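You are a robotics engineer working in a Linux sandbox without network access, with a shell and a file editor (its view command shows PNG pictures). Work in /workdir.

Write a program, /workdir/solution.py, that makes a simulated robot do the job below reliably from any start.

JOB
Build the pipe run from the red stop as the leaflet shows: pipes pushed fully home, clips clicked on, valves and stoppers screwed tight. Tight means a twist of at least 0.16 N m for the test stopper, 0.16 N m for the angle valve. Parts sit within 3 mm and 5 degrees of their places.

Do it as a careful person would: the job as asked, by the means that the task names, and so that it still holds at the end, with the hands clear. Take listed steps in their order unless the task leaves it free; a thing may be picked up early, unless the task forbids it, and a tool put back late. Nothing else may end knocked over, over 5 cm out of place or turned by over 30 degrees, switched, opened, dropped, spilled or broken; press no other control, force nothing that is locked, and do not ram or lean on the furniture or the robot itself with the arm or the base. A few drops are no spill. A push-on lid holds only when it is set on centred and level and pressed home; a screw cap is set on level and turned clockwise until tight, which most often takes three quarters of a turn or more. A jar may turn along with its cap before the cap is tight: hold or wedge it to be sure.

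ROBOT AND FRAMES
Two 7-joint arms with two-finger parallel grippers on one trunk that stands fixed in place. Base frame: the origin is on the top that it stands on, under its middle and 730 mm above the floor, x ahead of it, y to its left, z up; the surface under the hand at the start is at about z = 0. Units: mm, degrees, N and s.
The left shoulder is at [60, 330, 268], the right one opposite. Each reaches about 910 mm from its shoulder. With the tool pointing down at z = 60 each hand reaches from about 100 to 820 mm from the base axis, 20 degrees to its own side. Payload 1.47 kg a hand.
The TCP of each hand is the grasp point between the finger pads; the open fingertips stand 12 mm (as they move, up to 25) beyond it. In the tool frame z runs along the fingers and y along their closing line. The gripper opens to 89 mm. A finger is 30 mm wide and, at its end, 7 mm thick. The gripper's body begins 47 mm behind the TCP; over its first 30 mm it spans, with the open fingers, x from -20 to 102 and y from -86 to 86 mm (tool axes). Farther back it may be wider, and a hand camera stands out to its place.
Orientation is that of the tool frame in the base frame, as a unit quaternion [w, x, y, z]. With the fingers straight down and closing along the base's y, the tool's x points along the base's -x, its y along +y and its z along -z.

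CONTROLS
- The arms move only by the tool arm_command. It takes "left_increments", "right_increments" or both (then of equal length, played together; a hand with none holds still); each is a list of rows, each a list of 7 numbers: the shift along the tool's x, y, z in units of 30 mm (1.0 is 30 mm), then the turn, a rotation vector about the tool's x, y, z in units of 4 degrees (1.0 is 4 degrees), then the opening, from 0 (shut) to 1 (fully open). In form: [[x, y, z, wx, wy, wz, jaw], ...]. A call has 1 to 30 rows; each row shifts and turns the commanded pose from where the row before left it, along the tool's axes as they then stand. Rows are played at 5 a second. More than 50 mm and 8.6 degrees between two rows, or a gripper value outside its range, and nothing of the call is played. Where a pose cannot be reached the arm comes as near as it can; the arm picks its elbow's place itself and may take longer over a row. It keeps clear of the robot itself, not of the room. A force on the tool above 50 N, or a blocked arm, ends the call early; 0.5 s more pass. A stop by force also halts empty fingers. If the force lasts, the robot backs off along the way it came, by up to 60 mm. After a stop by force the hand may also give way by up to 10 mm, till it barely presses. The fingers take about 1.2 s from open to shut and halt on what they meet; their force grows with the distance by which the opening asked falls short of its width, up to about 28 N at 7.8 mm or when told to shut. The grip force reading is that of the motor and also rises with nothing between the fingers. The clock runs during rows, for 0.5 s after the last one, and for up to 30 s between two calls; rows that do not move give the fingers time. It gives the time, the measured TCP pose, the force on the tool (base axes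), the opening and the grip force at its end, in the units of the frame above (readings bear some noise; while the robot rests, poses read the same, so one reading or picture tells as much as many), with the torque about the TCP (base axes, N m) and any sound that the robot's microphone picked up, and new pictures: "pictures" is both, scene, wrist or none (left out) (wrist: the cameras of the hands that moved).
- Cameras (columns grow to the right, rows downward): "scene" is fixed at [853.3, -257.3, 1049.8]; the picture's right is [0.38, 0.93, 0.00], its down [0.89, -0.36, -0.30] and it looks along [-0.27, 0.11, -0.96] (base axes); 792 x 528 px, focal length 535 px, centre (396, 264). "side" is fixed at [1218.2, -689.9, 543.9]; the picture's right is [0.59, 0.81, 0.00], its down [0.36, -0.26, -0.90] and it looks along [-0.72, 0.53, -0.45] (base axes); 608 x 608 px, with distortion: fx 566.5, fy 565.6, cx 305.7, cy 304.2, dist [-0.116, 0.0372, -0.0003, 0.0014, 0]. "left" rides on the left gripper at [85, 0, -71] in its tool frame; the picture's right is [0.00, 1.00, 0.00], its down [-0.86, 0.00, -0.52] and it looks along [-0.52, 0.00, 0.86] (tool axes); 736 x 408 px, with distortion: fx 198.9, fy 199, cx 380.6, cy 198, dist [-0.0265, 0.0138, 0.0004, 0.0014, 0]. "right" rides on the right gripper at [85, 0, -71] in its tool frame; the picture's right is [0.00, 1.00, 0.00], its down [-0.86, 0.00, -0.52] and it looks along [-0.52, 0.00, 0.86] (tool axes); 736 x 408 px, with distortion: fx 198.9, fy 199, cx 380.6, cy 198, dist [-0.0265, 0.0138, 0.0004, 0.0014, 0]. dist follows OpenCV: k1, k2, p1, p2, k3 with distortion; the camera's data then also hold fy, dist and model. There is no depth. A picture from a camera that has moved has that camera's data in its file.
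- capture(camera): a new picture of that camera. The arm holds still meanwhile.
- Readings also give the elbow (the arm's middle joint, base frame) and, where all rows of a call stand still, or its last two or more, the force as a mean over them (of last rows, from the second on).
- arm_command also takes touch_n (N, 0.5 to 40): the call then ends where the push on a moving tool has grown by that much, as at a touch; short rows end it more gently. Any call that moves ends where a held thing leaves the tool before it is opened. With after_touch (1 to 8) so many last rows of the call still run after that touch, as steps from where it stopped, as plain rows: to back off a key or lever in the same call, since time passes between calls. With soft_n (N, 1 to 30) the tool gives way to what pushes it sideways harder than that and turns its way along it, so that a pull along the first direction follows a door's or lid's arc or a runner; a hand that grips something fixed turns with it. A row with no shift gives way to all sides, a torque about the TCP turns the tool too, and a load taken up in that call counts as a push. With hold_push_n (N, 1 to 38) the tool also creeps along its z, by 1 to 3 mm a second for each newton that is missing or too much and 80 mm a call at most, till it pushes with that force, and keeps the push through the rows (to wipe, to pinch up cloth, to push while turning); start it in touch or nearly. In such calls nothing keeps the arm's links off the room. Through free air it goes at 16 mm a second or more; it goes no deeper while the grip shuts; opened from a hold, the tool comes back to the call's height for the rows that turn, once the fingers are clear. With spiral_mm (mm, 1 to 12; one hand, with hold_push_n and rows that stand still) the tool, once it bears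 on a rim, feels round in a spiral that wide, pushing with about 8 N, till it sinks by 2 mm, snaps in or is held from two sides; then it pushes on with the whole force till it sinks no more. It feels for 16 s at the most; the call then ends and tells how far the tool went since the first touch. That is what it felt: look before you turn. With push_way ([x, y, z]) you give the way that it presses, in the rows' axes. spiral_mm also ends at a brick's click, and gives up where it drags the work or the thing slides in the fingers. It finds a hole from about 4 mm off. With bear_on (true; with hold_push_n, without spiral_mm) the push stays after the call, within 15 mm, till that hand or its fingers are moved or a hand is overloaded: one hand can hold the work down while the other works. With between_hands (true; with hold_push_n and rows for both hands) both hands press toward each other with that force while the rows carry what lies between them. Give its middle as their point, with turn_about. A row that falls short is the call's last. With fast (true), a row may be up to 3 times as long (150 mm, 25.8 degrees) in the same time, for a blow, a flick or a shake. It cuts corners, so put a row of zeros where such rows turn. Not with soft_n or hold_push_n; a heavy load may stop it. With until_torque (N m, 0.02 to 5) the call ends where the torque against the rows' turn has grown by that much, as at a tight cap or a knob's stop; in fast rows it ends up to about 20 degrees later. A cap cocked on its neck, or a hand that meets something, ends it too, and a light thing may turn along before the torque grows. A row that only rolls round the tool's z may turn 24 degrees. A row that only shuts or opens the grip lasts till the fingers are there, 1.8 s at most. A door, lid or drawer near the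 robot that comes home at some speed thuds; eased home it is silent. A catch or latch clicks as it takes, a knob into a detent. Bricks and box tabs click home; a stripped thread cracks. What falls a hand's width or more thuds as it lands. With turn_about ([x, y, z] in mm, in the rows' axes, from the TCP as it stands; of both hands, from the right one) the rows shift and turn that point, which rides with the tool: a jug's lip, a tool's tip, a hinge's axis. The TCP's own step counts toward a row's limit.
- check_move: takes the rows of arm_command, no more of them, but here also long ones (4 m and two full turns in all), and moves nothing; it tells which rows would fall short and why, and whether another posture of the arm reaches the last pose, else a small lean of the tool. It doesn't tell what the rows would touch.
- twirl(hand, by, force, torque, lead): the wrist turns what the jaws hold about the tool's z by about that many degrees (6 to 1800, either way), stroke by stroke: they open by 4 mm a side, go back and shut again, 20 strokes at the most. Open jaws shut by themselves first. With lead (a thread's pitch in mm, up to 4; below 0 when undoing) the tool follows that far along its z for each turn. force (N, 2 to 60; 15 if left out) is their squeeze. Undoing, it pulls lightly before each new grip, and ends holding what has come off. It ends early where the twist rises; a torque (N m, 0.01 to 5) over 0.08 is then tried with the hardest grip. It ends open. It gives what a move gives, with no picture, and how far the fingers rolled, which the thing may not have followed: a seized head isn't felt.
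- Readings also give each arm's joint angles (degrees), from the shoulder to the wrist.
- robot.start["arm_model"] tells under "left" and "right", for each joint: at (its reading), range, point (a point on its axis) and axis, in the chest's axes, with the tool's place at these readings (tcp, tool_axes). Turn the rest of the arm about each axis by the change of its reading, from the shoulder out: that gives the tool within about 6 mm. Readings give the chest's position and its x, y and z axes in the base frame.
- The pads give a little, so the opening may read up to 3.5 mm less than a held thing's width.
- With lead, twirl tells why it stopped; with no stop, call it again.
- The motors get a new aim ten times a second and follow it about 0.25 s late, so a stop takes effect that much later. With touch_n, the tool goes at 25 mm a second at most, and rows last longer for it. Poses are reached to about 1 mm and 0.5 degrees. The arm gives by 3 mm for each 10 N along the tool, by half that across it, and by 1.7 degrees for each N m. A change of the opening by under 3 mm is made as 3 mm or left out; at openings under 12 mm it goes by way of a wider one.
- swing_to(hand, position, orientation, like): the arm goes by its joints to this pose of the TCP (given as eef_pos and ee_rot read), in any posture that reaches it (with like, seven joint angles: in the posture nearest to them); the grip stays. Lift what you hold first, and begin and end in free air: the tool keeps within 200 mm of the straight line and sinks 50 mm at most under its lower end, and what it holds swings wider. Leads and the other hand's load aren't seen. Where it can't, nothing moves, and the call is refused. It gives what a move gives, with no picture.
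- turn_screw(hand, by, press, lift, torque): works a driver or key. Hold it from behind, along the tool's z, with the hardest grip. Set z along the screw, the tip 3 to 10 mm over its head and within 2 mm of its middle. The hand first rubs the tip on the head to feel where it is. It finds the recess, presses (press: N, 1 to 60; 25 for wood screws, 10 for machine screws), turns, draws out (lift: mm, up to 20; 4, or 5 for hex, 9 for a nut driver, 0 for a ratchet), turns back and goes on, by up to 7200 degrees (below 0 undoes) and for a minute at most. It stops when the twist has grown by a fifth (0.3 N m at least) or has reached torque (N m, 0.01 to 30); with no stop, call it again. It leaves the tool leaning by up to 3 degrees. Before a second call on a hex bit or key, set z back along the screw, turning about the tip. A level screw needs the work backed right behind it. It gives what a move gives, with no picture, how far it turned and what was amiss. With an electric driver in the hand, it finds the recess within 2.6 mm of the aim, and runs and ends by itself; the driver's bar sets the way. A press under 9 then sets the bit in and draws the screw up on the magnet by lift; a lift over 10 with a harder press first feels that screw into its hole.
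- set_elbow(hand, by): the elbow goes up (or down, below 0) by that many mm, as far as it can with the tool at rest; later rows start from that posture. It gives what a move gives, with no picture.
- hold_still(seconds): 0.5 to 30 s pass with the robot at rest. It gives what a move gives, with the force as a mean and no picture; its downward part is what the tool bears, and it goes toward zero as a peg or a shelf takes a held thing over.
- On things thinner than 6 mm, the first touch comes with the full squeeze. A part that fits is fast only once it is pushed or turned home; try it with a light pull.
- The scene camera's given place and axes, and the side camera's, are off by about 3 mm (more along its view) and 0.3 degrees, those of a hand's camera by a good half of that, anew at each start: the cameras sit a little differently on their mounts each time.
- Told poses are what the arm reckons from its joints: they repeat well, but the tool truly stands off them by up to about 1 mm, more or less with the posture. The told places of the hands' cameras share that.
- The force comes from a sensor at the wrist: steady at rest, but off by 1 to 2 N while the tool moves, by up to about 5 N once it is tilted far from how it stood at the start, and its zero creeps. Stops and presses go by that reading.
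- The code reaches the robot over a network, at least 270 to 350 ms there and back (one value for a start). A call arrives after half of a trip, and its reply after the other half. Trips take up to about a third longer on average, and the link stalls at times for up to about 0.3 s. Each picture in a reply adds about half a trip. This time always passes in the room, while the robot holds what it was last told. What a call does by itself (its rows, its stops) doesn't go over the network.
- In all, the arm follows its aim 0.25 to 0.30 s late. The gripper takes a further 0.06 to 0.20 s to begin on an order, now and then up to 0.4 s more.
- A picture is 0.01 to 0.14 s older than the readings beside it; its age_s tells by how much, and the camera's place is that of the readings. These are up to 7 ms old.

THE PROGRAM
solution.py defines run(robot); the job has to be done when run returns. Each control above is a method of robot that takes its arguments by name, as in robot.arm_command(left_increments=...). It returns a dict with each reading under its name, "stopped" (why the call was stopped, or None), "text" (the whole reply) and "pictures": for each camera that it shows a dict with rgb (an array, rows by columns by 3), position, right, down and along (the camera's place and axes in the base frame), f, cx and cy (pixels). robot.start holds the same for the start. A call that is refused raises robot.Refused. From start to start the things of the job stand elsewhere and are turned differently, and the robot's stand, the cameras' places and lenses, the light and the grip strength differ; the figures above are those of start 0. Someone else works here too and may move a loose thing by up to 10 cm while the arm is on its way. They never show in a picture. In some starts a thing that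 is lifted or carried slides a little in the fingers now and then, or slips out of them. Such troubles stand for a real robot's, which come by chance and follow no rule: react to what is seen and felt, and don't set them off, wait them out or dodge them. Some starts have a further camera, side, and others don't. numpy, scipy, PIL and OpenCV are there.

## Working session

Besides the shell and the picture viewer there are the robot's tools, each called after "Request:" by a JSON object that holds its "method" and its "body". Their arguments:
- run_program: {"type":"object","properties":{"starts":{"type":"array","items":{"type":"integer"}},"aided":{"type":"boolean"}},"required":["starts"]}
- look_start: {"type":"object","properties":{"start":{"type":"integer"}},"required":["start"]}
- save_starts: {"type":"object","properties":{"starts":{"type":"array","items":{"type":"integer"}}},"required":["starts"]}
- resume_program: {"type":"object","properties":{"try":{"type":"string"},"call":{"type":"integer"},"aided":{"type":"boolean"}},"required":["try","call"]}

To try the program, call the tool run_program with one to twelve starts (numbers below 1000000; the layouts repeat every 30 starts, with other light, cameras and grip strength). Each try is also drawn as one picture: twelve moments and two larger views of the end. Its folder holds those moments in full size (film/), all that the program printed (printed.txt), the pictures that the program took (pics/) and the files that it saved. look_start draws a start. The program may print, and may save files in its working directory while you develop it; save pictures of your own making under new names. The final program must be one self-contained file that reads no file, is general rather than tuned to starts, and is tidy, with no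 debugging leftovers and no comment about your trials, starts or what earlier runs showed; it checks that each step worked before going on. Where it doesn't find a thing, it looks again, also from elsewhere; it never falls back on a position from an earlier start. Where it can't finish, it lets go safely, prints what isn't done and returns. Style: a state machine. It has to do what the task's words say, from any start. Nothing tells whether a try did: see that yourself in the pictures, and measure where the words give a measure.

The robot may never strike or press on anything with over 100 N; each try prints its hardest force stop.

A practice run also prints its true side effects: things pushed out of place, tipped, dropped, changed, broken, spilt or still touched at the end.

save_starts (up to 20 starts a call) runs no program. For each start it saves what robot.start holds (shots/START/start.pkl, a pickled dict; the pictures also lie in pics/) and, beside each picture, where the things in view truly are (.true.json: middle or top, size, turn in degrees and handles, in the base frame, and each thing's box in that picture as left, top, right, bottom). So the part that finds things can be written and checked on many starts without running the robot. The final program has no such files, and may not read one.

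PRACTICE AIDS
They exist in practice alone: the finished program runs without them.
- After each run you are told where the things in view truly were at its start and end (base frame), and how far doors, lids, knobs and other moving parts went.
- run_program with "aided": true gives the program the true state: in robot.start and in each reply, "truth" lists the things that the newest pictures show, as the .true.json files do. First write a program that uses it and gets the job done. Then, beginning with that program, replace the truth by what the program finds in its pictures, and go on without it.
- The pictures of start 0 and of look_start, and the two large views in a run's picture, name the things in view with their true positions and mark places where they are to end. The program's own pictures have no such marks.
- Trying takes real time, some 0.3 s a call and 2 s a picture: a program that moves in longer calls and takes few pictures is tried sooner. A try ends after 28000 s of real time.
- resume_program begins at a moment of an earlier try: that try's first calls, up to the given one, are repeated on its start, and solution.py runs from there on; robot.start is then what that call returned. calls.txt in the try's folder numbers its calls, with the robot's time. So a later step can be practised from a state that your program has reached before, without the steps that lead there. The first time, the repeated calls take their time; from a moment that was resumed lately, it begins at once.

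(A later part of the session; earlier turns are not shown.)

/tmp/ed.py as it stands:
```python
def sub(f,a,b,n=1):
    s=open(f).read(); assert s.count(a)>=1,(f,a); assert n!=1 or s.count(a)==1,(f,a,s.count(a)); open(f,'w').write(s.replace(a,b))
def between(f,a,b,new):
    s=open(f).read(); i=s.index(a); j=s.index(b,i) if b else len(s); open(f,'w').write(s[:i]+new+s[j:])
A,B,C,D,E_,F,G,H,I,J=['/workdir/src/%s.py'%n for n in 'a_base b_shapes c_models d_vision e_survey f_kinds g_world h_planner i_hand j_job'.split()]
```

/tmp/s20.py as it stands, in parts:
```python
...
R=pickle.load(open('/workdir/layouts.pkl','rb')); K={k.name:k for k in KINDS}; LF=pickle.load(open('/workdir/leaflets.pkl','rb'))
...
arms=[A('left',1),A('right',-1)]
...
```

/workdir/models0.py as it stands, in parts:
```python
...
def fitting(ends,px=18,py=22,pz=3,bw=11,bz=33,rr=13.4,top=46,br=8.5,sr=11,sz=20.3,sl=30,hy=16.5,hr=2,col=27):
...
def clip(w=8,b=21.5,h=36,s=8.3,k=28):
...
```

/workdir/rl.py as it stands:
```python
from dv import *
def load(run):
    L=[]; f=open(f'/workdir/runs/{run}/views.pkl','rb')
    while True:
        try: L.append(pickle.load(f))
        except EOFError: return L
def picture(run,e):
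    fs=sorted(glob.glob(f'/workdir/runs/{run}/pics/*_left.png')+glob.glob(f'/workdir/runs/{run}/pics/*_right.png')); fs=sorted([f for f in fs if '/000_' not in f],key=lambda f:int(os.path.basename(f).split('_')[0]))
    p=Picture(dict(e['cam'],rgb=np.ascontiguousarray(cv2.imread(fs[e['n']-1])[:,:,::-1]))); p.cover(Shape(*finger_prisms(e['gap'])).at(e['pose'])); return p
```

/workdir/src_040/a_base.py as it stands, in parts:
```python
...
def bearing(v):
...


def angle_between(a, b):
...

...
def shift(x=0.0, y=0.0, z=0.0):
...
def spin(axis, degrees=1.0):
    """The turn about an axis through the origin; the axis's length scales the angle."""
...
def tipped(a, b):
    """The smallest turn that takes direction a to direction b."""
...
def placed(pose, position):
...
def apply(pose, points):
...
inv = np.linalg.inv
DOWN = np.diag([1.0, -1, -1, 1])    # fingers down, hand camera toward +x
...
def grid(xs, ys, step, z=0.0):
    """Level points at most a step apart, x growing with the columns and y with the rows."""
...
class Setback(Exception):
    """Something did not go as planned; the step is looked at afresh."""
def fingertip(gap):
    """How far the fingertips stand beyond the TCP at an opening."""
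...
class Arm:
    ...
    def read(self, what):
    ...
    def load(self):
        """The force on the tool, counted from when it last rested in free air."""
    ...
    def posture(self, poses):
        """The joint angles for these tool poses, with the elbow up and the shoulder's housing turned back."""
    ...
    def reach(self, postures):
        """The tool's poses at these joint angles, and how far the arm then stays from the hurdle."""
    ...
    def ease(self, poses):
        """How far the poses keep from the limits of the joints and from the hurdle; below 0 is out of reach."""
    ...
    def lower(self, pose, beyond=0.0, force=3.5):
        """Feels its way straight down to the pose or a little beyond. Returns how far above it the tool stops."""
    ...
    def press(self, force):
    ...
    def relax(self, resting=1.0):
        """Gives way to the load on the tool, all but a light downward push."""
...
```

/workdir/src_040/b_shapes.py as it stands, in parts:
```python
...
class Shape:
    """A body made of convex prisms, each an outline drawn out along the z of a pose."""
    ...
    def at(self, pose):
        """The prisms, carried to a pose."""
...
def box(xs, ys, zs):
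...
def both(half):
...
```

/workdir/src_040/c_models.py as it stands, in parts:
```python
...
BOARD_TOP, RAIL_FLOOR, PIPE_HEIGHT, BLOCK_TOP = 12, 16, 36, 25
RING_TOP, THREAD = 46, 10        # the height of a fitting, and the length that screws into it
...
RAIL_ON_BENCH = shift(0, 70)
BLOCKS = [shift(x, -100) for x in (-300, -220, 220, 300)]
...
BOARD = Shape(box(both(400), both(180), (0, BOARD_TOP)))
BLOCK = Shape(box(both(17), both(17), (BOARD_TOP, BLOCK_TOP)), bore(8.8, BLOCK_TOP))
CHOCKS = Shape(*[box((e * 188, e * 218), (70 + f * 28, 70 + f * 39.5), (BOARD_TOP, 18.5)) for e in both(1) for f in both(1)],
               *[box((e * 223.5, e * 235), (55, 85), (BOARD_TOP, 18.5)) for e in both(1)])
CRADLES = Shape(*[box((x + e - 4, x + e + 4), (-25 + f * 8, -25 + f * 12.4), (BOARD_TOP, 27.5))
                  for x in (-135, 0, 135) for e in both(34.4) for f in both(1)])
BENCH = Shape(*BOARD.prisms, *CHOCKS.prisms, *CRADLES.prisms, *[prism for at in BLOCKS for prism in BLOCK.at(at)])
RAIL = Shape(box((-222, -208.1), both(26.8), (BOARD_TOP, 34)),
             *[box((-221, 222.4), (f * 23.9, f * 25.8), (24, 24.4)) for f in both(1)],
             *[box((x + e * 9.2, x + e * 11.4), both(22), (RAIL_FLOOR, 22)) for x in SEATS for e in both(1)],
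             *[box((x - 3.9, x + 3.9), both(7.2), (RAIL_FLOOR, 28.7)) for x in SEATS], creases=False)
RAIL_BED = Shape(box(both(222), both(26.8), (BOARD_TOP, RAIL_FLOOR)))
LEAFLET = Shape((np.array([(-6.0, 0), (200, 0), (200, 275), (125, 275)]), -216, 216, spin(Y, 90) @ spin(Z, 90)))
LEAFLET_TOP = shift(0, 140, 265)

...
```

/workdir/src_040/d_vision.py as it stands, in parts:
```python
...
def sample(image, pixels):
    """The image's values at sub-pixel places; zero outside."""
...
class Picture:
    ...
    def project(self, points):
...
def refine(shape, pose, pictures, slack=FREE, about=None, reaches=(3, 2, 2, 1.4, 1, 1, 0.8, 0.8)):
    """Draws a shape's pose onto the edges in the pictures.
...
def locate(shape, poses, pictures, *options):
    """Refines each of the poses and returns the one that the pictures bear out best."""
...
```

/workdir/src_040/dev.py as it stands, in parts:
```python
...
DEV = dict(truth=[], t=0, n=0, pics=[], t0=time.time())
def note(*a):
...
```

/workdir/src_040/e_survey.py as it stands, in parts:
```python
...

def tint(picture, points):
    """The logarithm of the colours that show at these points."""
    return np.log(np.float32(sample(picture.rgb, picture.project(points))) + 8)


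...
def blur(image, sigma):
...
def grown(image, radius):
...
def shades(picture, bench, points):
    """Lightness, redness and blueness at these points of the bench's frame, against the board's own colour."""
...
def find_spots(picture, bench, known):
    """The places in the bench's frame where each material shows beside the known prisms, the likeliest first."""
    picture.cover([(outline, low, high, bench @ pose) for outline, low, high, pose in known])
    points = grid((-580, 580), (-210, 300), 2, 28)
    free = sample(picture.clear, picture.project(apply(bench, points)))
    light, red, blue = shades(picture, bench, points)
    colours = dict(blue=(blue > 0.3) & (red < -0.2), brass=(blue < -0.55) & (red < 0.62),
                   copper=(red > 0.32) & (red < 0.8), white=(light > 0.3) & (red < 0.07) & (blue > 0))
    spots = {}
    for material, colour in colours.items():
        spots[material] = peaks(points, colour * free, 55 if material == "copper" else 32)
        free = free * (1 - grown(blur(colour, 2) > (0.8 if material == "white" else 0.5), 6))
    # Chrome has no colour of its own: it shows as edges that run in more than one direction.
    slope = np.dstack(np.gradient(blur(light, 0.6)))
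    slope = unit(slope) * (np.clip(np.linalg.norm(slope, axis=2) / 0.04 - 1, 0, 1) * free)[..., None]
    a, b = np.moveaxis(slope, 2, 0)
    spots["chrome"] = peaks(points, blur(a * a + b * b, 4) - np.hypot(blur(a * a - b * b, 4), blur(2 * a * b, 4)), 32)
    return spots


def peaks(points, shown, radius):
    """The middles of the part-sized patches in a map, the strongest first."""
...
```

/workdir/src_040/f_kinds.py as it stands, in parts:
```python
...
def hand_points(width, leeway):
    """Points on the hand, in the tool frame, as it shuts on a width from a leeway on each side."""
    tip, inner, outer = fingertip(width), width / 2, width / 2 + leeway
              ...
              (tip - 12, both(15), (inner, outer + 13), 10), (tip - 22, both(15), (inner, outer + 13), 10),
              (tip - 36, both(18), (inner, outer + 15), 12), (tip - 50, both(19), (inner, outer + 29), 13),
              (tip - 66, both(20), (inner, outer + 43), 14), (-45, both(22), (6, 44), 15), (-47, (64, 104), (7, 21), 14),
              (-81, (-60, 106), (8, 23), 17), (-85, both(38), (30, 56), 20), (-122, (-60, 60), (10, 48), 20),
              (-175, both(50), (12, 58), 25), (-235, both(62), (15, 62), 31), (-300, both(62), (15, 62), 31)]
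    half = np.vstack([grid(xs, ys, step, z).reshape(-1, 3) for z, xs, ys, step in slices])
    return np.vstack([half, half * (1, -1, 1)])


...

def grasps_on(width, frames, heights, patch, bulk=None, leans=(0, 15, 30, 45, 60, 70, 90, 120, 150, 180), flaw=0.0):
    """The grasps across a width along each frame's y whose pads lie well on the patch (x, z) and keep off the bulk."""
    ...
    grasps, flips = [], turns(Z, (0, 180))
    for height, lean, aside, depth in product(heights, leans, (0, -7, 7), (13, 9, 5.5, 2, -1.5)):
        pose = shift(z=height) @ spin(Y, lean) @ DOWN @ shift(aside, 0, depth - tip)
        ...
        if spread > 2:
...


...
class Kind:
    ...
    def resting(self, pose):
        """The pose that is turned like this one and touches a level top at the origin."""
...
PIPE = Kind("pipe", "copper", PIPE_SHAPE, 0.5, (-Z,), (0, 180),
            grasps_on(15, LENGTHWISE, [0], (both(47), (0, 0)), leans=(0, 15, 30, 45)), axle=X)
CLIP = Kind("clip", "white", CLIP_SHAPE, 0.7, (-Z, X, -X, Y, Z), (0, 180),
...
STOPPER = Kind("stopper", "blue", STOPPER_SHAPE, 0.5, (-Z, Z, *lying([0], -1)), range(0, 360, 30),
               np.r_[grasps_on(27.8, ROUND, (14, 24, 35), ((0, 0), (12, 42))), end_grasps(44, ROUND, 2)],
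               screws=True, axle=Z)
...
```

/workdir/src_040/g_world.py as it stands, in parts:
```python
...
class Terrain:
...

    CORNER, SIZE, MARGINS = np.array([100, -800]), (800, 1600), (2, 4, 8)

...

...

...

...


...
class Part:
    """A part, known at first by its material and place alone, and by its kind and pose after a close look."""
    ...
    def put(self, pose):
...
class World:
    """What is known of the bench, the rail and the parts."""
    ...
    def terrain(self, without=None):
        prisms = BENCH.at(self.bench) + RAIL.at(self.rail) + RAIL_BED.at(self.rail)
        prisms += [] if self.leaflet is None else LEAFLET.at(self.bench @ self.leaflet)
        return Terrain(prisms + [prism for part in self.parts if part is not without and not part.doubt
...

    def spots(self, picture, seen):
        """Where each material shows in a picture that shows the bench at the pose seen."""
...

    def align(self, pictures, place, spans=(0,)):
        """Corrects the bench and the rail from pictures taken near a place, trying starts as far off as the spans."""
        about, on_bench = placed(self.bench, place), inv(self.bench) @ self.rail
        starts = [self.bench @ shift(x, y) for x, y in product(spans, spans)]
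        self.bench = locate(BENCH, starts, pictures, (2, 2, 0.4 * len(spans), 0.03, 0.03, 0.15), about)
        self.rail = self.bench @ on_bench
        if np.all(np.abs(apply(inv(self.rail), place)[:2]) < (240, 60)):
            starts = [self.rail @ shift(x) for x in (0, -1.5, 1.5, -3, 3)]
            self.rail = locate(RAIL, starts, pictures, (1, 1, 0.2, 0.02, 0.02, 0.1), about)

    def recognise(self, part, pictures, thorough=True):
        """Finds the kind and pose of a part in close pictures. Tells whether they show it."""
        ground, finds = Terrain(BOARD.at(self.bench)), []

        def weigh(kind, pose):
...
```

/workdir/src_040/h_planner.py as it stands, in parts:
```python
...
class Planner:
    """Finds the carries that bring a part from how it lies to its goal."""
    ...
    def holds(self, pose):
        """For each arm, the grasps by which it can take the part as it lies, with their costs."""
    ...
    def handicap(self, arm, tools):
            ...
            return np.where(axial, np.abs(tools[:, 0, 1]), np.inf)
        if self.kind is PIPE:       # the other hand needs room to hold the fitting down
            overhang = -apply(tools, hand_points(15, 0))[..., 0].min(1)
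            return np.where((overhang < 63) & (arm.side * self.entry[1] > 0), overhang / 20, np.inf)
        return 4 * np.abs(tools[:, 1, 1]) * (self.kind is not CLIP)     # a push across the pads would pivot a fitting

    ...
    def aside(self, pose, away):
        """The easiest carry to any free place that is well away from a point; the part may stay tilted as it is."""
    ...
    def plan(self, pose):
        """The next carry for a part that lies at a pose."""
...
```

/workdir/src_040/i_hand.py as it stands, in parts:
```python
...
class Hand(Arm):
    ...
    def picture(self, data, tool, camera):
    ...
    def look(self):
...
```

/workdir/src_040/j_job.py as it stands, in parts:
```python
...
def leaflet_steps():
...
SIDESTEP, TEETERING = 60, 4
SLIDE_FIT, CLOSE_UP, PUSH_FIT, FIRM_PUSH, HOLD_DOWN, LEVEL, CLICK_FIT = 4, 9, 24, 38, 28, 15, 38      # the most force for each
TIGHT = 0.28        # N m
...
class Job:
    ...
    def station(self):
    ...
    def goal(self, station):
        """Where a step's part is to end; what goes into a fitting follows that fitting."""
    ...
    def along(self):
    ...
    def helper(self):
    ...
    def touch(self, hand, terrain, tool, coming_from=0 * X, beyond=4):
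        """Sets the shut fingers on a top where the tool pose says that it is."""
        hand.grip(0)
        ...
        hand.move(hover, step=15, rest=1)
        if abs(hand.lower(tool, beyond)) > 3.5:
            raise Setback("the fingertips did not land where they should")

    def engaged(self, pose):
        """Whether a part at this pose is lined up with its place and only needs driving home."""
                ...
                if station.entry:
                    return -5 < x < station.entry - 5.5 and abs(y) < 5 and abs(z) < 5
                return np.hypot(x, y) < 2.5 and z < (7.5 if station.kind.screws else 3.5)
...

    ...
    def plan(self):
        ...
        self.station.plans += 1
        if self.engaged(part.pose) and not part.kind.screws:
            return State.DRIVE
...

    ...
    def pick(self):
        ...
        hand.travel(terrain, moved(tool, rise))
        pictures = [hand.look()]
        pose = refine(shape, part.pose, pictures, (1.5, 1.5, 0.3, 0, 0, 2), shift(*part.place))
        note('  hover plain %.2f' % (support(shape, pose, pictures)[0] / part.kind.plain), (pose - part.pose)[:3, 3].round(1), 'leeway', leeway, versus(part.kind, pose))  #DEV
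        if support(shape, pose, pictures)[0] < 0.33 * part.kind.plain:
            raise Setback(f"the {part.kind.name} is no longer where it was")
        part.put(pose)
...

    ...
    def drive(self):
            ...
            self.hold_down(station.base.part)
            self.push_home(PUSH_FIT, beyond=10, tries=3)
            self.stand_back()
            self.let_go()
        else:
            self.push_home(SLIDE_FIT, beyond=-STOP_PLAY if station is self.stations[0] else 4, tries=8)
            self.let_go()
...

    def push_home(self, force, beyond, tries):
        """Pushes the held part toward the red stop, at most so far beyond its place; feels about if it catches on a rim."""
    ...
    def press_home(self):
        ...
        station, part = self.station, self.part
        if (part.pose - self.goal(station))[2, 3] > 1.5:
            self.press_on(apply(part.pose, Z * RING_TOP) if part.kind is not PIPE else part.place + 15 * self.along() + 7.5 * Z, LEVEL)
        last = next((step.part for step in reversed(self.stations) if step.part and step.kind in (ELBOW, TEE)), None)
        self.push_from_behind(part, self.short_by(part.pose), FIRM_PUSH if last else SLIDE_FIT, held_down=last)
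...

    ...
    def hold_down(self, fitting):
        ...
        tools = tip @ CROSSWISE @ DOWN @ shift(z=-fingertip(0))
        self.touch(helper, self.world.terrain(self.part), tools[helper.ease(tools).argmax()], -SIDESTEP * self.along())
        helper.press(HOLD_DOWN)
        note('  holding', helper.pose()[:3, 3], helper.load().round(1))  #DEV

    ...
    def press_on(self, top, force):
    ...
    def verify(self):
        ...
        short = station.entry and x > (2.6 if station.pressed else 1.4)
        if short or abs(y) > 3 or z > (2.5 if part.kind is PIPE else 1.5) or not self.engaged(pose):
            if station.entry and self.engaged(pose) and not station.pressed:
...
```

```bash
cd /workdir; cat > /tmp/e1.py <<'E'
exec(open('/tmp/ed.py').read())
sub(C,'''CRADLES = Shape(*[box((x + e - 4, x + e + 4), (-25 + f * 8, -25 + f * 12.4), (BOARD_TOP, 27.5))
                  for x in (-135, 0, 135) for e in both(34.4) for f in both(1)])
''','''CRADLE_PLACES = [shift(x + e, -25) for x in (-135, 0, 135) for e in both(34.4)]
CRADLE = Shape(*[box(both(4), (f * 8, f * 12.4), (BOARD_TOP, 27.5)) for f in both(1)])
''')
sub(C,'''BENCH = Shape(*BOARD.prisms, *CHOCKS.prisms, *CRADLES.prisms, *[prism for at in BLOCKS for prism in BLOCK.at(at)])
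''','''BENCH = Shape(*BOARD.prisms, *CHOCKS.prisms,
              *[prism for shape, places in ((CRADLE, CRADLE_PLACES), (BLOCK, BLOCKS)) for at in places for prism in shape.at(at)])
''')
sub(C,'''RAIL_BED = Shape(box(both(222), both(26.8), (BOARD_TOP, RAIL_FLOOR)))
''','''RAIL_BED = Shape(box(both(222), both(26.8), (BOARD_TOP, RAIL_FLOOR)))
CRADLE_BULK = Shape(box(both(4), both(12.4), (BOARD_TOP, 27.5)))
''')
sub(G,'''        prisms += [] if self.leaflet''','''        prisms += [prism for at in CRADLE_PLACES for prism in CRADLE_BULK.at(self.bench @ at)]
        prisms += [] if self.leaflet''')
sub(F,'''              (tip - 36, both(18), (inner, outer + 15), 12), (tip - 50, both(19), (inner, outer + 29), 13),
              (tip - 66, both(20), (inner, outer + 43), 14), (-45, both(22), (6, 44), 15), (-47, (64, 104), (7, 21), 14),
              (-81, (-60, 106), (8, 23), 17), (-85, both(38), (30, 56), 20), (-122, (-60, 60), (10, 48), 20),
              (-175, both(50), (12, 58), 25), (-235, both(62), (15, 62), 31), (-300, both(62), (15, 62), 31)]''',
'''              (tip - 29, both(17), (inner, outer + 14), 17), (tip - 36, both(18), (inner, outer + 15), 12),
              (tip - 50, both(19), (inner, outer + 29), 13), (tip - 66, both(20), (inner, outer + 43), 14),
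              (-45, both(22), (6, 44), 15), (-47, (64, 104), (7, 21), 14), (-81, (-60, 106), (8, 23), 17),
              (-85, both(38), (30, 56), 20), (-122, (-60, 60), (10, 48), 20), (-175, both(50), (12, 58), 25),
              (-235, both(62), (15, 62), 31), (-300, both(62), (15, 62), 31)]''')
sub(F,'''leans=(0, 15, 30, 45, 60, 70, 90, 120, 150, 180), flaw=0.0):''','''leans=(0, 15, 30, 45, 60, 70, 90, 120, 150, 180), flaw=0.0,
              depths=(13, 9, 5.5, 2, -1.5)):''')
sub(F,"(0, -7, 7), (13, 9, 5.5, 2, -1.5)):","(0, -7, 7), depths):")
sub(F,"leans=(0, 15, 30, 45)), axle=X)","leans=(0, 15, 30, 45), depths=(9, 5.5, 4, 3, 2, 0)), axle=X)")
sub(H,'''        if self.kind is PIPE:       # the other hand needs room to hold the fitting down
            overhang = -apply(tools, hand_points(15, 0))[..., 0].min(1)
            return np.where((overhang < 63) & (arm.side * self.entry[1] > 0), overhang / 20, np.inf)
''','''        if self.kind is PIPE:       # the other hand needs room to hold the fitting down, and a shallow grasp slips
            overhang = -apply(tools, hand_points(15, 0))[..., 0].min(1)
            shallow = np.maximum((tools @ shift(z=fingertip(15)))[:, 2, 3] + 5.5, 0)
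            return np.where((overhang < 63) & (arm.side * self.entry[1] > 0), overhang / 20 + 2 * shallow, np.inf)
''')
sub(G,"np.array([100, -800]), (800, 1600)","np.array([100, -950]), (800, 1900)")
between(G,'    def align(','    def recognise','''    def align(self, pictures, place, spans=(0,)):
        """Corrects the bench, the rail and the parts on them from pictures of a place, trying starts as far off as the spans."""
        bench, rail, about = self.bench, self.rail, placed(self.bench, place)
        starts = [bench @ shift(x, y) for x, y in product(spans, spans)]
        self.bench = locate(BENCH, starts, pictures, (2, 2, 0.4 * len(spans), 0.03, 0.03, 0.15), about)
        self.rail = self.bench @ inv(bench) @ rail
        if np.all(np.abs(apply(inv(self.rail), place)[:2]) < (240, 60)):
            starts = [self.rail @ shift(x) for x in (0, -1.5, 1.5, -3, 3)]
            self.rail = locate(RAIL, starts, pictures, (1, 1, 0.2, 0.02, 0.02, 0.1), about)
        for part in self.parts:
            if part.kind:
                part.put((self.rail @ inv(rail) if part.fitted else self.bench @ inv(bench)) @ part.pose)

''')
sub(J,'''        pictures = [hand.look()]
        pose = refine(shape, part.pose, pictures, (1.5, 1.5, 0.3''','''        pictures = [hand.look()]
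        before = part.pose  #DEV
        self.world.align(pictures, part.place)
        note('  part moved', (part.pose - before)[:3, 3].round(1))  #DEV
        pose = refine(shape, part.pose, pictures, (1.5, 1.5, 0.3''')
sub(J,"CLICK_FIT = 4, 9, 24, 38","CLICK_FIT = 4, 9, 27, 38")
sub(J,'''            self.push_home(PUSH_FIT, beyond=10, tries=3)
''','''            self.push_home(PUSH_FIT, beyond=10, tries=3)
            self.hand.press(SLIDE_FIT)      # lays the pipe level on its seat
            note('  levelled', self.hand.pose()[:3, 3], self.hand.load().round(1))  #DEV
            self.hand.relax()
''')
sub(J,'''        if (part.pose - self.goal(station))[2, 3] > 1.5:
            self.press_on(apply(part.pose, Z * RING_TOP) if part.kind is not PIPE else part.place + 15 * self.along() + 7.5 * Z, LEVEL)
''','''        if part.kind is not PIPE and (part.pose - self.goal(station))[2, 3] > 1.5:
            self.press_on(apply(part.pose, Z * RING_TOP), LEVEL)
''')
sub(J,'''        """Sets the shut fingers on a top where the tool pose says that it is."""''','''        """Sets the shut fingers on a top where the tool pose says that it is. Tells whether it is there."""''')
sub(J,'''        if abs(hand.lower(tool, beyond)) > 3.5:
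            raise Setback("the fingertips did not land where they should")
''','''        height = hand.lower(tool, beyond)
        if height > 3.5:
            raise Setback("the fingertips met something on the way down")
        return height > -3.5
''')
sub(J,'''        self.touch(helper, self.world.terrain(self.part), tools[helper.ease(tools).argmax()], -SIDESTEP * self.along())
''','''        if not self.touch(helper, self.world.terrain(self.part), tools[helper.ease(tools).argmax()], -SIDESTEP * self.along()):
            raise Setback(f"the {fitting.kind.name} could not be held down")
''')
sub(J,"and abs(y) < 5 and abs(z) < 5","and abs(y) < 5 and -5 < z < (8 if station.kind is PIPE and x < 12 else 5)")
sub(J,"if self.engaged(part.pose) and not part.kind.screws:","if self.engaged(part.pose) and not (part.kind.screws or part.kind is PIPE and self.station.pressed):")
sub(J,"z > (2.5 if part.kind is PIPE else 1.5)","z > (2.5 if part.kind is PIPE or part.kind.screws else 1.5)")
sub(E_,'''    points = grid((-580, 580), (-210, 300), 2, 28)
    free = sample(picture.clear, picture.project(apply(bench, points)))
''','''    points = grid((-900, 900), (-210, 300), 2, 28)
    x, y, _ = np.moveaxis(apply(bench, points), -1, 0)
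    free = sample(picture.clear, picture.project(apply(bench, points))) * (np.hypot(x - 60, np.abs(y) - 330) < REACH)
''')
sub(E_,'''        free = free * (1 - grown(blur(colour, 2) > (0.8 if material == "white" else 0.5), 6))
''','''        free = free * (1 - grown(blur(colour, 2) > (0.8 if material == "white" else 0.5), 6))
        free *= np.abs(points[..., 0]) < 580        # only a stopper rolls far from the board
''')
sub(E_,'''def tint(''','''REACH = 800     # from a shoulder, along the table


def tint(''')
E
python3 /tmp/e1.py; ./mk; cat /tmp/s20.py
```

```text
import sys,time,resource; sys.path.insert(0,'/workdir')
t0=time.time()
from dv import *
R=pickle.load(open('/workdir/layouts.pkl','rb')); K={k.name:k for k in KINDS}; LF=pickle.load(open('/workdir/leaflets.pkl','rb'))
class A(Arm):
    def __init__(s,n,sd): s.name=n; s.shoulder=np.array([60,330.*sd,268]); s.side=sd; s.mirror=np.diag([1,-sd,1,1]); s.hurdle=None
arms=[A('left',1),A('right',-1)]
ST=[(s.kind,s.place,s.entry) for s in leaflet_steps() if s.kind]
if __name__=='__main__':
  for s in map(int,sys.argv[1:]):
    Wb,L,Lf=R[s]; Lf=LF.get(s,Lf); L=[[K[n],P,False] for n,P in L]; rail=Wb@RAIL_ON_BENCH; txt=''; t0=time.time(); tm=0
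    for a in arms: a.hurdle=Lf@LEAFLET_TOP
    def planner(part,goal,e): return Planner(arms,Terrain(BENCH.at(Wb)+RAIL.at(rail)+RAIL_BED.at(rail)+LEAFLET.at(Lf)+[p for l in L if l is not part for p in l[0].shape.at(l[1])]),Wb,part[0],goal,e*Y,np.zeros)
    for kind,g,e in ST:
        txt+=' '+kind.name[0]+':'; last=None
        for n in range(7):
            c=sorted([l for l in L if l[0] is kind and not l[2]],key=lambda l:(l is not last,l[1][1,3]))[:1]
            for part in c:
                t2=time.time(); pl=planner(part,rail@g,e); h=pl.plan(part[1]); tm=max(tm,time.time()-t2)
                if h: last=part; break
                txt+='x'
            else:
                b=c[0]
                for part in sorted([l for l in L if l is not b and not l[2]],key=lambda l:np.linalg.norm(l[1][:3,3]-b[1][:3,3])):
                    if np.linalg.norm(part[1][:3,3]-b[1][:3,3])>110: h=None; break
                    pl=planner(part,part[1],0); h=pl.aside(part[1],b[1][:3,3])
                    if h: txt+='[clear %s]'%part[0].name; break
            if h is None: txt+='FAIL(%d %d)'%tuple(apply(inv(Wb),b[1][:3,3])[:2]); b[1]=rail@g; b[2]=True; break
            lw=strain(pl.terrain,h.arm,(part[1]@h.grasp['pose'])[None],h.grasp['width'][None])[1][0]
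            txt+=h.arm.name[0].upper()+('%.0f'%h.cost if n==0 else '')+('n' if lw<6 else '')+('<%d>'%h.grasp['width'] if h.grasp['width']!=part[0].grasps['width'][0] else '')
            if kind is PIPE: t=h.target@h.grasp['pose']; txt+='(%d%s)'%(angle_between(t[:3,2],-Z)+.5,'+-'[int(t[1,0]<0)])
            r=min(h.arm.reach(h.arm.posture(np.array([part[1],h.target])@h.grasp['pose']))[1]); txt+='{%d}'%r if r<18 else ''
            part[1]=h.target
            if h.final: part[1]=rail@g; part[2]=True; break
    print(s,txt,'%.0fs'%(time.time()-t0),flush=True)
```

```bash
cd /workdir; export OMP_NUM_THREADS=1 OPENBLAS_NUM_THREADS=1; sed -i "s/LEAFLET.at(Lf)+\[p for l/LEAFLET.at(Lf)+[q for at in CRADLE_PLACES for q in CRADLE_BULK.at(Wb@at)]+[p for l/; s/txt+='(%d%s)'%(angle_between(t\[:3,2\],-Z)+.5,'+-'\[int(t\[1,0\]<0)\])/txt+='(%d%s%.1f)'%(angle_between(t[:3,2],-Z)+.5,'+-'[int(t[1,0]<0)],36-apply(t,Z*fingertip(15))[2])/" /tmp/s20.py; (python3 /tmp/s20.py 0 2 4 6 8 10 12 14 16 18 20 22 24 26 28 > /tmp/o1.txt 2>&1 &) ; cat > /tmp/t30.py <<'E'
import sys; sys.path.insert(0,'/workdir'); sys.path.insert(0,'/tmp')
from s20 import *
from rl import *
run='040_start128'; V=load(run)
Wb,L,Lf=R[8]; Lf=LF.get(8,Lf); print(Wb.round(1))
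w=World(); w.bench=Wb; w.rail=Wb@RAIL_ON_BENCH; w.leaflet=inv(Wb)@Lf
for a in arms: a.hurdle=Lf@LEAFLET_TOP; a.parked=True
for e in [e for e in V if e['t']>2690][:4]:
    p=picture(run,e); t=time.time(); s=w.spots(p,Wb); print(e['hand'],e['pose'][:3,3].round(),{k:[tuple(x[:2].round()) for x in v] for k,v in s.items()},round(time.time()-t,1))
for yaw in range(0,180,45):
    pose=shift(595,-793,0)@STOPPER.resting(spin(Z,yaw)@tipped(STOPPER.downs[2],-Z))
    pl=Planner(arms,w.terrain(),Wb,STOPPER,w.rail@shift(168.5,0,52),0*X,np.zeros); h=pl.plan(pose); print(yaw,h and (h.cost,h.arm.name,h.target[:3,3].round(),angle_between((pose@h.grasp['pose'])[:3,2],-Z)))
E
python3 /tmp/t30.py; sleep 200; cat /tmp/o1.txt
```

```text
[[  0.  -1.   0. 535.]
 [  1.   0.   0. -20.]
 [  0.   0.   1.   0.]
 [  0.   0.   0.   1.]]
right [ 566. -322.  261.] {'blue': [(np.float64(418.0), np.float64(-181.0)), (np.float64(600.0), np.float64(-772.0))], 'brass': [(np.float64(470.0), np.float64(-89.0)), (np.float64(470.0), np.float64(35.0)), (np.float64(473.0), np.float64(-204.0)), (np.float64(472.0), np.float64(154.0)), (np.float64(446.0), np.float64(213.0))], 'copper': [(np.float64(446.0), np.float64(215.0)), (np.float64(456.0), np.float64(14.0)), (np.float64(458.0), np.float64(118.0))], 'white': [(np.float64(469.0), np.float64(120.0)), (np.float64(453.0), np.float64(-7.0)), (np.float64(445.0), np.float64(-135.0))], 'chrome': [(np.float64(410.0), np.float64(-42.0)), (np.float64(409.0), np.float64(147.0))]} 0.6
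right [ 566. -122.  261.] {'blue': [(np.float64(599.0), np.float64(-755.0)), (np.float64(415.0), np.float64(-242.0)), (np.float64(394.0), np.float64(-90.0)), (np.float64(393.0), np.float64(80.0))], 'brass': [(np.float64(467.0), np.float64(-91.0)), (np.float64(470.0), np.float64(31.0)), (np.float64(469.0), np.float64(155.0)), (np.float64(470.0), np.float64(-200.0))], 'copper': [(np.float64(460.0), np.float64(-13.0)), (np.float64(461.0), np.float64(-168.0)), (np.float64(456.0), np.float64(125.0))], 'white': [(np.float64(450.0), np.float64(107.0)), (np.float64(433.0), np.float64(-24.0)), (np.float64(433.0), np.float64(-155.0))], 'chrome': [(np.float64(414.0), np.float64(-88.0)), (np.float64(416.0), np.float64(64.0))]} 0.7
left [566.  77. 261.] {'blue': [(np.float64(424.0), np.float64(-273.0)), (np.float64(394.0), np.float64(23.0)), (np.float64(395.0), np.float64(-146.0))], 'brass': [(np.float64(467.0), np.float64(-93.0)), (np.float64(467.0), np.float64(26.0)), (np.float64(469.0), np.float64(146.0)), (np.float64(472.0), np.float64(-200.0)), (np.float64(493.0), np.float64(558.0))], 'copper': [(np.float64(460.0), np.float64(-54.0)), (np.float64(459.0), np.float64(93.0)), (np.float64(457.0), np.float64(-180.0))], 'white': [(np.float64(645.0), np.float64(557.0)), (np.float64(431.0), np.float64(91.0)), (np.float64(433.0), np.float64(-170.0))], 'chrome': [(np.float64(416.0), np.float64(23.0)), (np.float64(410.0), np.float64(-136.0))]} 0.7
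left [566. 278. 262.] {'blue': [(np.float64(437.0), np.float64(-283.0)), (np.float64(392.0), np.float64(-67.0))], 'brass': [(np.float64(468.0), np.float64(27.0)), (np.float64(466.0), np.float64(144.0)), (np.float64(469.0), np.float64(-94.0)), (np.float64(481.0), np.float64(-190.0))], 'copper': [(np.float64(458.0), np.float64(-165.0)), (np.float64(457.0), np.float64(59.0)), (np.float64(455.0), np.float64(-70.0))], 'white': [(np.float64(466.0), np.float64(-53.0)), (np.float64(462.0), np.float64(-183.0)), (np.float64(431.0), np.float64(73.0))], 'chrome': [(np.float64(400.0), np.float64(-215.0)), (np.float64(405.0), np.float64(-48.0))]} 0.6
0 None
45 None
90 None
135 None
0  e:R3 p:L8(30-6.1) t:R2 p:L4(15+5.7) t:L2 p:L4(15+5.7) e:R3 c:R20R c:R20RR c:R5 v:R16R v:L14L s:R20RR s:L19RL 40s
2  e:R6 p:L8(30-6.1) t:R3 p:L4(15+5.7) t:L2 p:L4(15+5.7) e:R3 c:R20R c:R13L c:L27n<36>R v:R22RR v:L13L s:R21RR s:R11L 33s
4  e:L3 p:L4(15+5.7) t:R3 p:L4(15+5.7) t:L3 p:L5(15+5.7) e:L2 c:R14L c:L14L c:L19L v:R13R v:L15L s:R12R s:L23<44>LL 28s
6  e:R3 p:L4(15+5.7) t:R2 p:L4(15+5.7) t:L3 p:L5(15+5.7) e:R2 c:R4 c:R19LR c:L15L v:R13R v:L14L s:R13R s:L13L 16s
8  e:L3 p:L4(15+5.7) t:R3 p:L4(15+5.7) t:L2 p:L5(15+5.7) e:R3 c:R5 c:L13L c:L15R v:L23LL v:L14L s:R13R s:L20RL 27s
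10  e:L3 p:L4(15+5.7) t:R2 p:L4(15+5.7) t:L2 p:L5(15+5.7) e:R4 c:R6 c:R6 c:R12R v:R13R v:L13L s:R22RR s:L13L 24s
12  e:L3 p:L4(15+5.7) t:R2 p:L4(15+5.7) t:L3 p:L5(15+5.7) e:L3 c:R20R c:L12L c:L14L v:R15R v:L13L s:R20RR s:L16nL 29s
```

```bash
cd /workdir; export OMP_NUM_THREADS=1 OPENBLAS_NUM_THREADS=1; cat > /tmp/t31.py <<'E'
import sys; sys.path.insert(0,'/workdir'); sys.path.insert(0,'/tmp')
from s20 import *
Wb,L,Lf=R[8]; Lf=LF.get(8,Lf)
w=World(); w.bench=Wb; w.rail=Wb@RAIL_ON_BENCH; w.leaflet=inv(Wb)@Lf
for a in arms: a.hurdle=Lf@LEAFLET_TOP; a.parked=True
for st in leaflet_steps()[:7]:
    p=Part('x',0*X,kind=st.kind); p.put(w.rail@st.place); w.parts.append(p)
for at in ((595,-793),(500,-600),(650,-700)):
  for yaw in range(0,180,45):
    pose=shift(*at,0)@STOPPER.resting(spin(Z,yaw)@tipped(STOPPER.downs[2],-Z))
    pl=Planner(arms,w.terrain(),Wb,STOPPER,w.rail@shift(168.5,0,52)@spin(Z,180),0*X,np.zeros); H=list(pl.holds(pose)); h=pl.plan(pose)
    print(at,yaw,[(len(g),c.min().round(1) if len(c) else 0) for a,g,c in H],h and (round(h.cost),h.arm.name,h.target[:3,3].round(),angle_between((pose@h.grasp['pose'])[:3,2],-Z).round()), 'aside', (lambda h: h and round(h.cost))(pl.aside(pose,pose[:3,3])))
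E
python3 /tmp/t31.py; cat /tmp/o1.txt | tail -8
```

```text
(595, -793) 0 [(0, 0), (0, 0)] None aside None
(595, -793) 45 [(0, 0), (0, 0)] None aside None
(595, -793) 90 [(0, 0), (0, 0)] None aside None
(595, -793) 135 [(0, 0), (0, 0)] None aside None
(500, -600) 0 [(0, 0), (198, np.float64(1.0))] (22, 'right', array([409.,  94.,  27.]), np.float64(1.0)) aside 4
(500, -600) 45 [(0, 0), (193, np.float64(1.0))] (15, 'right', array([ 635., -240.,   15.]), np.float64(31.0)) aside 4
(500, -600) 90 [(0, 0), (182, np.float64(1.1))] (15, 'right', array([ 635., -240.,   15.]), np.float64(46.0)) aside 5
(500, -600) 135 [(0, 0), (139, np.float64(1.1))] (23, 'right', array([549., 100.,  27.]), np.float64(1.0)) aside 5
(650, -700) 0 [(0, 0), (0, 0)] None aside None
(650, -700) 45 [(0, 0), (0, 0)] None aside None
(650, -700) 90 [(0, 0), (0, 0)] None aside None
(650, -700) 135 [(0, 0), (10, np.float64(21.2))] (43, 'right', array([620.,   2.,  27.]), np.float64(21.0)) aside 25
4  e:L3 p:L4(15+5.7) t:R3 p:L4(15+5.7) t:L3 p:L5(15+5.7) e:L2 c:R14L c:L14L c:L19L v:R13R v:L15L s:R12R s:L23<44>LL 28s
6  e:R3 p:L4(15+5.7) t:R2 p:L4(15+5.7) t:L3 p:L5(15+5.7) e:R2 c:R4 c:R19LR c:L15L v:R13R v:L14L s:R13R s:L13L 16s
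8  e:L3 p:L4(15+5.7) t:R3 p:L4(15+5.7) t:L2 p:L5(15+5.7) e:R3 c:R5 c:L13L c:L15R v:L23LL v:L14L s:R13R s:L20RL 27s
10  e:L3 p:L4(15+5.7) t:R2 p:L4(15+5.7) t:L2 p:L5(15+5.7) e:R4 c:R6 c:R6 c:R12R v:R13R v:L13L s:R22RR s:L13L 24s
12  e:L3 p:L4(15+5.7) t:R2 p:L4(15+5.7) t:L3 p:L5(15+5.7) e:L3 c:R20R c:L12L c:L14L v:R15R v:L13L s:R20RR s:L16nL 29s
14  e:R3 p:L4(15+5.7) t:R3 p:L4(15+5.7) t:L3 p:L5(15+5.7) e:L3 c:R21RR c:L15L c:L20RL v:R12R v:L15L s:R12R s:L24<44>LL 32s
16  e:R6 p:L4(15+5.7) t:R2 p:L4(15+5.7) t:L3 p:L5(15+5.7) e:R2 c:R12R c:R20L c:L7 v:R22RR v:L18nL s:R13R s:L14L 24s
18  e:R3 p:L5(15+5.7) t:R3 p:L5(15+5.7) t:L3 p:L5(15+5.7) e:L4 c:R6 c:R14R c:L6 v:R15R v:L14L s:R13R s:L13L 14s
```

```bash
cd /workdir; export OMP_NUM_THREADS=1 OPENBLAS_NUM_THREADS=1; cat > /tmp/t32.py <<'E'
import sys; sys.path.insert(0,'/workdir'); sys.path.insert(0,'/tmp')
from s20 import *
Wb,L,Lf=R[8]; Lf=LF.get(8,Lf); print(Lf.round(1))
a=arms[1]; a.hurdle=Lf@LEAFLET_TOP
for at in ((595,-793),(650,-700),(500,-793)):
  b=bearing(np.r_[at,0]-a.shoulder)
  for lean in (0,15,30,45):
    T=(shift(*at,14)@spin(Z,b)@spin(Y,-lean)@DOWN@shift(z=-18))[None]; q=a.posture(T); print(at,lean,q.round(),a.reach(q)[1].round(),a.ease(T).round(),a.reach(q)[0][0,:3,3].round())
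E
python3 /tmp/t32.py; python3 -c "
import pickle;s=pickle.load(open('/workdir/shots/8/start.pkl','rb'));print(s['arm_model']['right']['range'])"
```

```text
[[  0.   -1.    0.  301.5]
 [  1.    0.    0.  -82. ]
 [  0.    0.    1.    0. ]
 [  0.    0.    0.    1. ]]
(595, -793) 0 [[-34.  65. -15.  49.  15.  67.  -6.]] [-27.] [-27.] [ 595. -793.   32.]
(595, -793) 15 [[-21.  54. -28.  80.  34.  39. -19.]] [-12.] [-12.] [ 591. -790.   31.]
(595, -793) 30 [[-11.  53. -33.  92.  66.  20. -47.]] [-7.] [-7.] [ 592. -787.   31.]
(595, -793) 45 [[ -9.  54. -33.  92. 119.  12. -98.]] [-8.] [-10.] [ 588. -788.   31.]
(650, -700) 0 [[-23.  62. -18.  57.  18.  64.  -7.]] [-23.] [-23.] [ 650. -700.   32.]
(650, -700) 15 [[-10.  52. -29.  84.  36.  37. -21.]] [-6.] [-6.] [ 646. -698.   31.]
(650, -700) 30 [[ -0.  52. -34.  95.  69.  20. -50.]] [1.] [-2.] [ 646. -694.   31.]
(650, -700) 45 [[  2.  53. -35.  95. 123.  13. -99.]] [1.] [-9.] [ 640. -694.   28.]
(500, -793) 0 [[-26.  50. -28.  82.  27.  55. -15.]] [-13.] [-13.] [ 500. -793.   32.]
(500, -793) 15 [[-13.  46. -37. 100.  47.  33. -30.]] [0.] [0.] [ 497. -790.   31.]
(500, -793) 30 [[ -5.  47. -41. 107.  84.  20. -62.]] [4.] [-2.] [ 497. -787.   31.]
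(500, -793) 45 [[  -3.   48.  -42.  109.  136.   19. -108.]] [4.] [-3.] [ 491. -784.   27.]
[[-175.0, 175.0], [-116.0, 118.0], [-175.0, 175.0], [-3.0, 181.0], [-175.0, 175.0], [-95.0, 178.0], [-175.0, 175.0]]
```

```bash
cd /workdir; export OMP_NUM_THREADS=1 OPENBLAS_NUM_THREADS=1; cat > /tmp/e2.py <<'E'
exec(open('/tmp/ed.py').read())
between(E_,'    points = grid((-900, 900)','    # Chrome has no','''    points = grid((-900, 900), (-210, 300), 2, 28)
    beyond = np.abs(points[..., 0]) - 400
    points[..., 2] -= np.clip(beyond / 6, 0, BOARD_TOP)
    x, y, _ = np.moveaxis(apply(bench, points), -1, 0)
    free = sample(picture.clear, picture.project(apply(bench, points))) * (np.hypot(x - 60, np.abs(y) - 330) < REACH)
    light, red, blue = shades(picture, bench, points)
    colours = dict(blue=(blue > 0.3) & (red < -0.2), brass=(blue < -0.55) & (red < 0.62),
                   copper=(red > 0.32) & (red < 0.8), white=(light > 0.3) & (red < 0.07) & (blue > 0))
    spots = {}
    for material, colour in colours.items():
        spots[material] = peaks(points, colour * free, 55 if material == "copper" else 32)
        free = free * (1 - grown(blur(colour, 2) > (0.8 if material == "white" else 0.5), 6))
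        free *= beyond < 180        # only the blue stoppers roll far
''')
sub(E_,"REACH = 800","REACH = 770")
E
python3 /tmp/e2.py; ./mk; python3 /tmp/t30.py | head -8 | cut -c1-220; cat /tmp/o1.txt | tail -5; ls /tmp/*.py | tr '\n' ' '; grep -l find_spots /tmp/*.py; grep -l "\.spots(" /tmp/*.py
```

```text
[[  0.  -1.   0. 535.]
 [  1.   0.   0. -20.]
 [  0.   0.   1.   0.]
 [  0.   0.   0.   1.]]
right [ 566. -322.  261.] {'blue': [(np.float64(418.0), np.float64(-181.0)), (np.float64(598.0), np.float64(-789.0))], 'brass': [(np.float64(470.0), np.float64(-89.0)), (np.float64(470.0), np.float64(35.0)), (np.float64(
right [ 566. -122.  261.] {'blue': [(np.float64(597.0), np.float64(-781.0)), (np.float64(415.0), np.float64(-242.0)), (np.float64(394.0), np.float64(-90.0)), (np.float64(393.0), np.float64(80.0))], 'brass': [(np.float64(
left [566.  77. 261.] {'blue': [(np.float64(424.0), np.float64(-273.0)), (np.float64(394.0), np.float64(23.0)), (np.float64(395.0), np.float64(-146.0))], 'brass': [(np.float64(467.0), np.float64(-93.0)), (np.float64(467.
left [566. 278. 262.] {'blue': [(np.float64(437.0), np.float64(-283.0)), (np.float64(392.0), np.float64(-67.0))], 'brass': [(np.float64(468.0), np.float64(27.0)), (np.float64(466.0), np.float64(144.0)), (np.float64(469.0
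12  e:L3 p:L4(15+5.7) t:R2 p:L4(15+5.7) t:L3 p:L5(15+5.7) e:L3 c:R20R c:L12L c:L14L v:R15R v:L13L s:R20RR s:L16nL 29s
14  e:R3 p:L4(15+5.7) t:R3 p:L4(15+5.7) t:L3 p:L5(15+5.7) e:L3 c:R21RR c:L15L c:L20RL v:R12R v:L15L s:R12R s:L24<44>LL 32s
16  e:R6 p:L4(15+5.7) t:R2 p:L4(15+5.7) t:L3 p:L5(15+5.7) e:R2 c:R12R c:R20L c:L7 v:R22RR v:L18nL s:R13R s:L14L 24s
18  e:R3 p:L5(15+5.7) t:R3 p:L5(15+5.7) t:L3 p:L5(15+5.7) e:L4 c:R6 c:R14R c:L6 v:R15R v:L14L s:R13R s:L13L 14s
20  e:R3 p:L4(15+5.7) t:R2 p:L4(15+5.7) t:L3 p:L5(15+5.7) e:R3 c:R19L c:L12L c:R14L v:R16R v:L14L s:R12R s:L12L 18s
/tmp/a.py /tmp/b.py /tmp/c.py /tmp/curves.py /tmp/d.py /tmp/e.py /tmp/e1.py /tmp/e2.py /tmp/ed.py /tmp/f.py /tmp/fing.py /tmp/fp.py /tmp/ik.py /tmp/land.py /tmp/lean.py /tmp/lean2.py /tmp/lf.py /tmp/lf2.py /tmp/lk.py /tmp/mk.py /tmp/pz.py /tmp/s1.py /tmp/s10.py /tmp/s11.py /tmp/s12.py /tmp/s13.py /tmp/s14.py /tmp/s15.py /tmp/s16.py /tmp/s17.py /tmp/s18.py /tmp/s19.py /tmp/s2.py /tmp/s20.py /tmp/s21.py /tmp/s22.py /tmp/s23.py /tmp/s24.py /tmp/s25.py /tmp/s26.py /tmp/s3.py /tmp/s4.py /tmp/s5.py /tmp/s6.py /tmp/s7.py /tmp/s8.py /tmp/s9.py /tmp/sc.py /tmp/sc2.py /tmp/short.py /tmp/solution_040.py /tmp/st.py /tmp/sw.py /tmp/t1.py /tmp/t2.py /tmp/t22.py /tmp/t22b.py /tmp/t22c.py /tmp/t26.py /tmp/t30.py /tmp/t31.py /tmp/t32.py /tmp/v.py /tmp/v1.py /tmp/x0.py /tmp/x1.py /tmp/yaw.py /tmp/yaw2.py /tmp/yaw3.py /tmp/s14.py
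/tmp/s15.py
/tmp/solution_040.py
/tmp/solution_040.py
/tmp/t30.py
```

```bash
cd /workdir; export OMP_NUM_THREADS=1 OPENBLAS_NUM_THREADS=1; cat /tmp/s15.py; cat /tmp/sc2.py | head -30; tail -5 /tmp/o1.txt; ps aux | grep s20 | head -2
```

```text
import sys,time; sys.path.insert(0,'/workdir')
from dv import *
out=pickle.load(open('/tmp/bench.pkl','rb')); ims=[]
for f,(s,y0,B) in list(out.items())[30:]:
    if s not in(5,29,24): continue
    p=Picture(loadpic(f)); Lf=find_leaflet(p,B); known=BENCH.prisms[1:]+tuple(RAIL.at(RAIL_ON_BENCH))+tuple(LEAFLET.at(Lf))
    S=find_spots(p,B,known); g=grid((-580,580),(-206,300),2,28); px=p.project(apply(B,g)); m=colour_maps(p,B,g); free=sample(p.clear,px)
    a=sample(p.rgb,px)[:,:,::-1].copy(); b=np.uint8(np.dstack([m['chrome']*free,m['brass']*free,m['copper']*free])*255)
    for k,q in enumerate(S['chrome'][:8]): cv2.putText(a,str(k),(int((q[0]+580)/2)-4,int((q[1]+206)/2)+4),0,.5,(0,0,255),2)
    ims+=[cv2.resize(x,None,fx=1.4,fy=1.4) for x in(a,b)]
sheet(ims,2)
import sys; sys.path.insert(0,'/workdir')
from dv import *
R=pickle.load(open('/workdir/layouts.pkl','rb'))
fs=[(int(d.split('/')[-1]),f) for d in glob.glob('/workdir/shots/*') for f in glob.glob(d+'/pics/*scene.png')]
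for d in glob.glob('/workdir/runs/03[6-9]*'):
    l=sorted(glob.glob(d+'/pics/*_scene.png'),key=lambda f:int(os.path.basename(f).split('_')[0])); fs+=[(int(d.split('start')[1]),f) for f in set(l[:3]+l[-1:])]
print(len(fs)); S=[]
for s,f in fs:
    Wb=R[s%30][0]; p=Picture(loadpic(f[:-4])); b=find_bench(p); S.append(support(BENCH,b,[p])[0])
    if np.abs((b-Wb)[:3,3]).max()>12 or np.abs(turn_of(inv(Wb)@b)).max()>1.5: print(f,(b-Wb)[:3,3].round(1),turn_of(inv(Wb)@b).round(1), np.round(support(BENCH,b,[p]),2), np.round(support(RAIL,b@RAIL_ON_BENCH,[p]),2),flush=True)
print(np.sort(S).round(2)[:20])
14  e:R3 p:L4(15+5.7) t:R3 p:L4(15+5.7) t:L3 p:L5(15+5.7) e:L3 c:R21RR c:L15L c:L20RL v:R12R v:L15L s:R12R s:L24<44>LL 32s
16  e:R6 p:L4(15+5.7) t:R2 p:L4(15+5.7) t:L3 p:L5(15+5.7) e:R2 c:R12R c:R20L c:L7 v:R22RR v:L18nL s:R13R s:L14L 24s
18  e:R3 p:L5(15+5.7) t:R3 p:L5(15+5.7) t:L3 p:L5(15+5.7) e:L4 c:R6 c:R14R c:L6 v:R15R v:L14L s:R13R s:L13L 14s
20  e:R3 p:L4(15+5.7) t:R2 p:L4(15+5.7) t:L3 p:L5(15+5.7) e:R3 c:R19L c:L12L c:R14L v:R16R v:L14L s:R12R s:L12L 18s
22  e:L3 p:L4(15+5.7) t:R2 p:L4(15+5.7) t:L3 p:L5(15+5.7) e:L3 c:R20R c:R8 c:R8 v:R22RR v:L14L s:R13R s:L20LL 32s
agent    11717  0.0  0.0   4320  2616 ?        S    19:49   0:00 grep s20
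```

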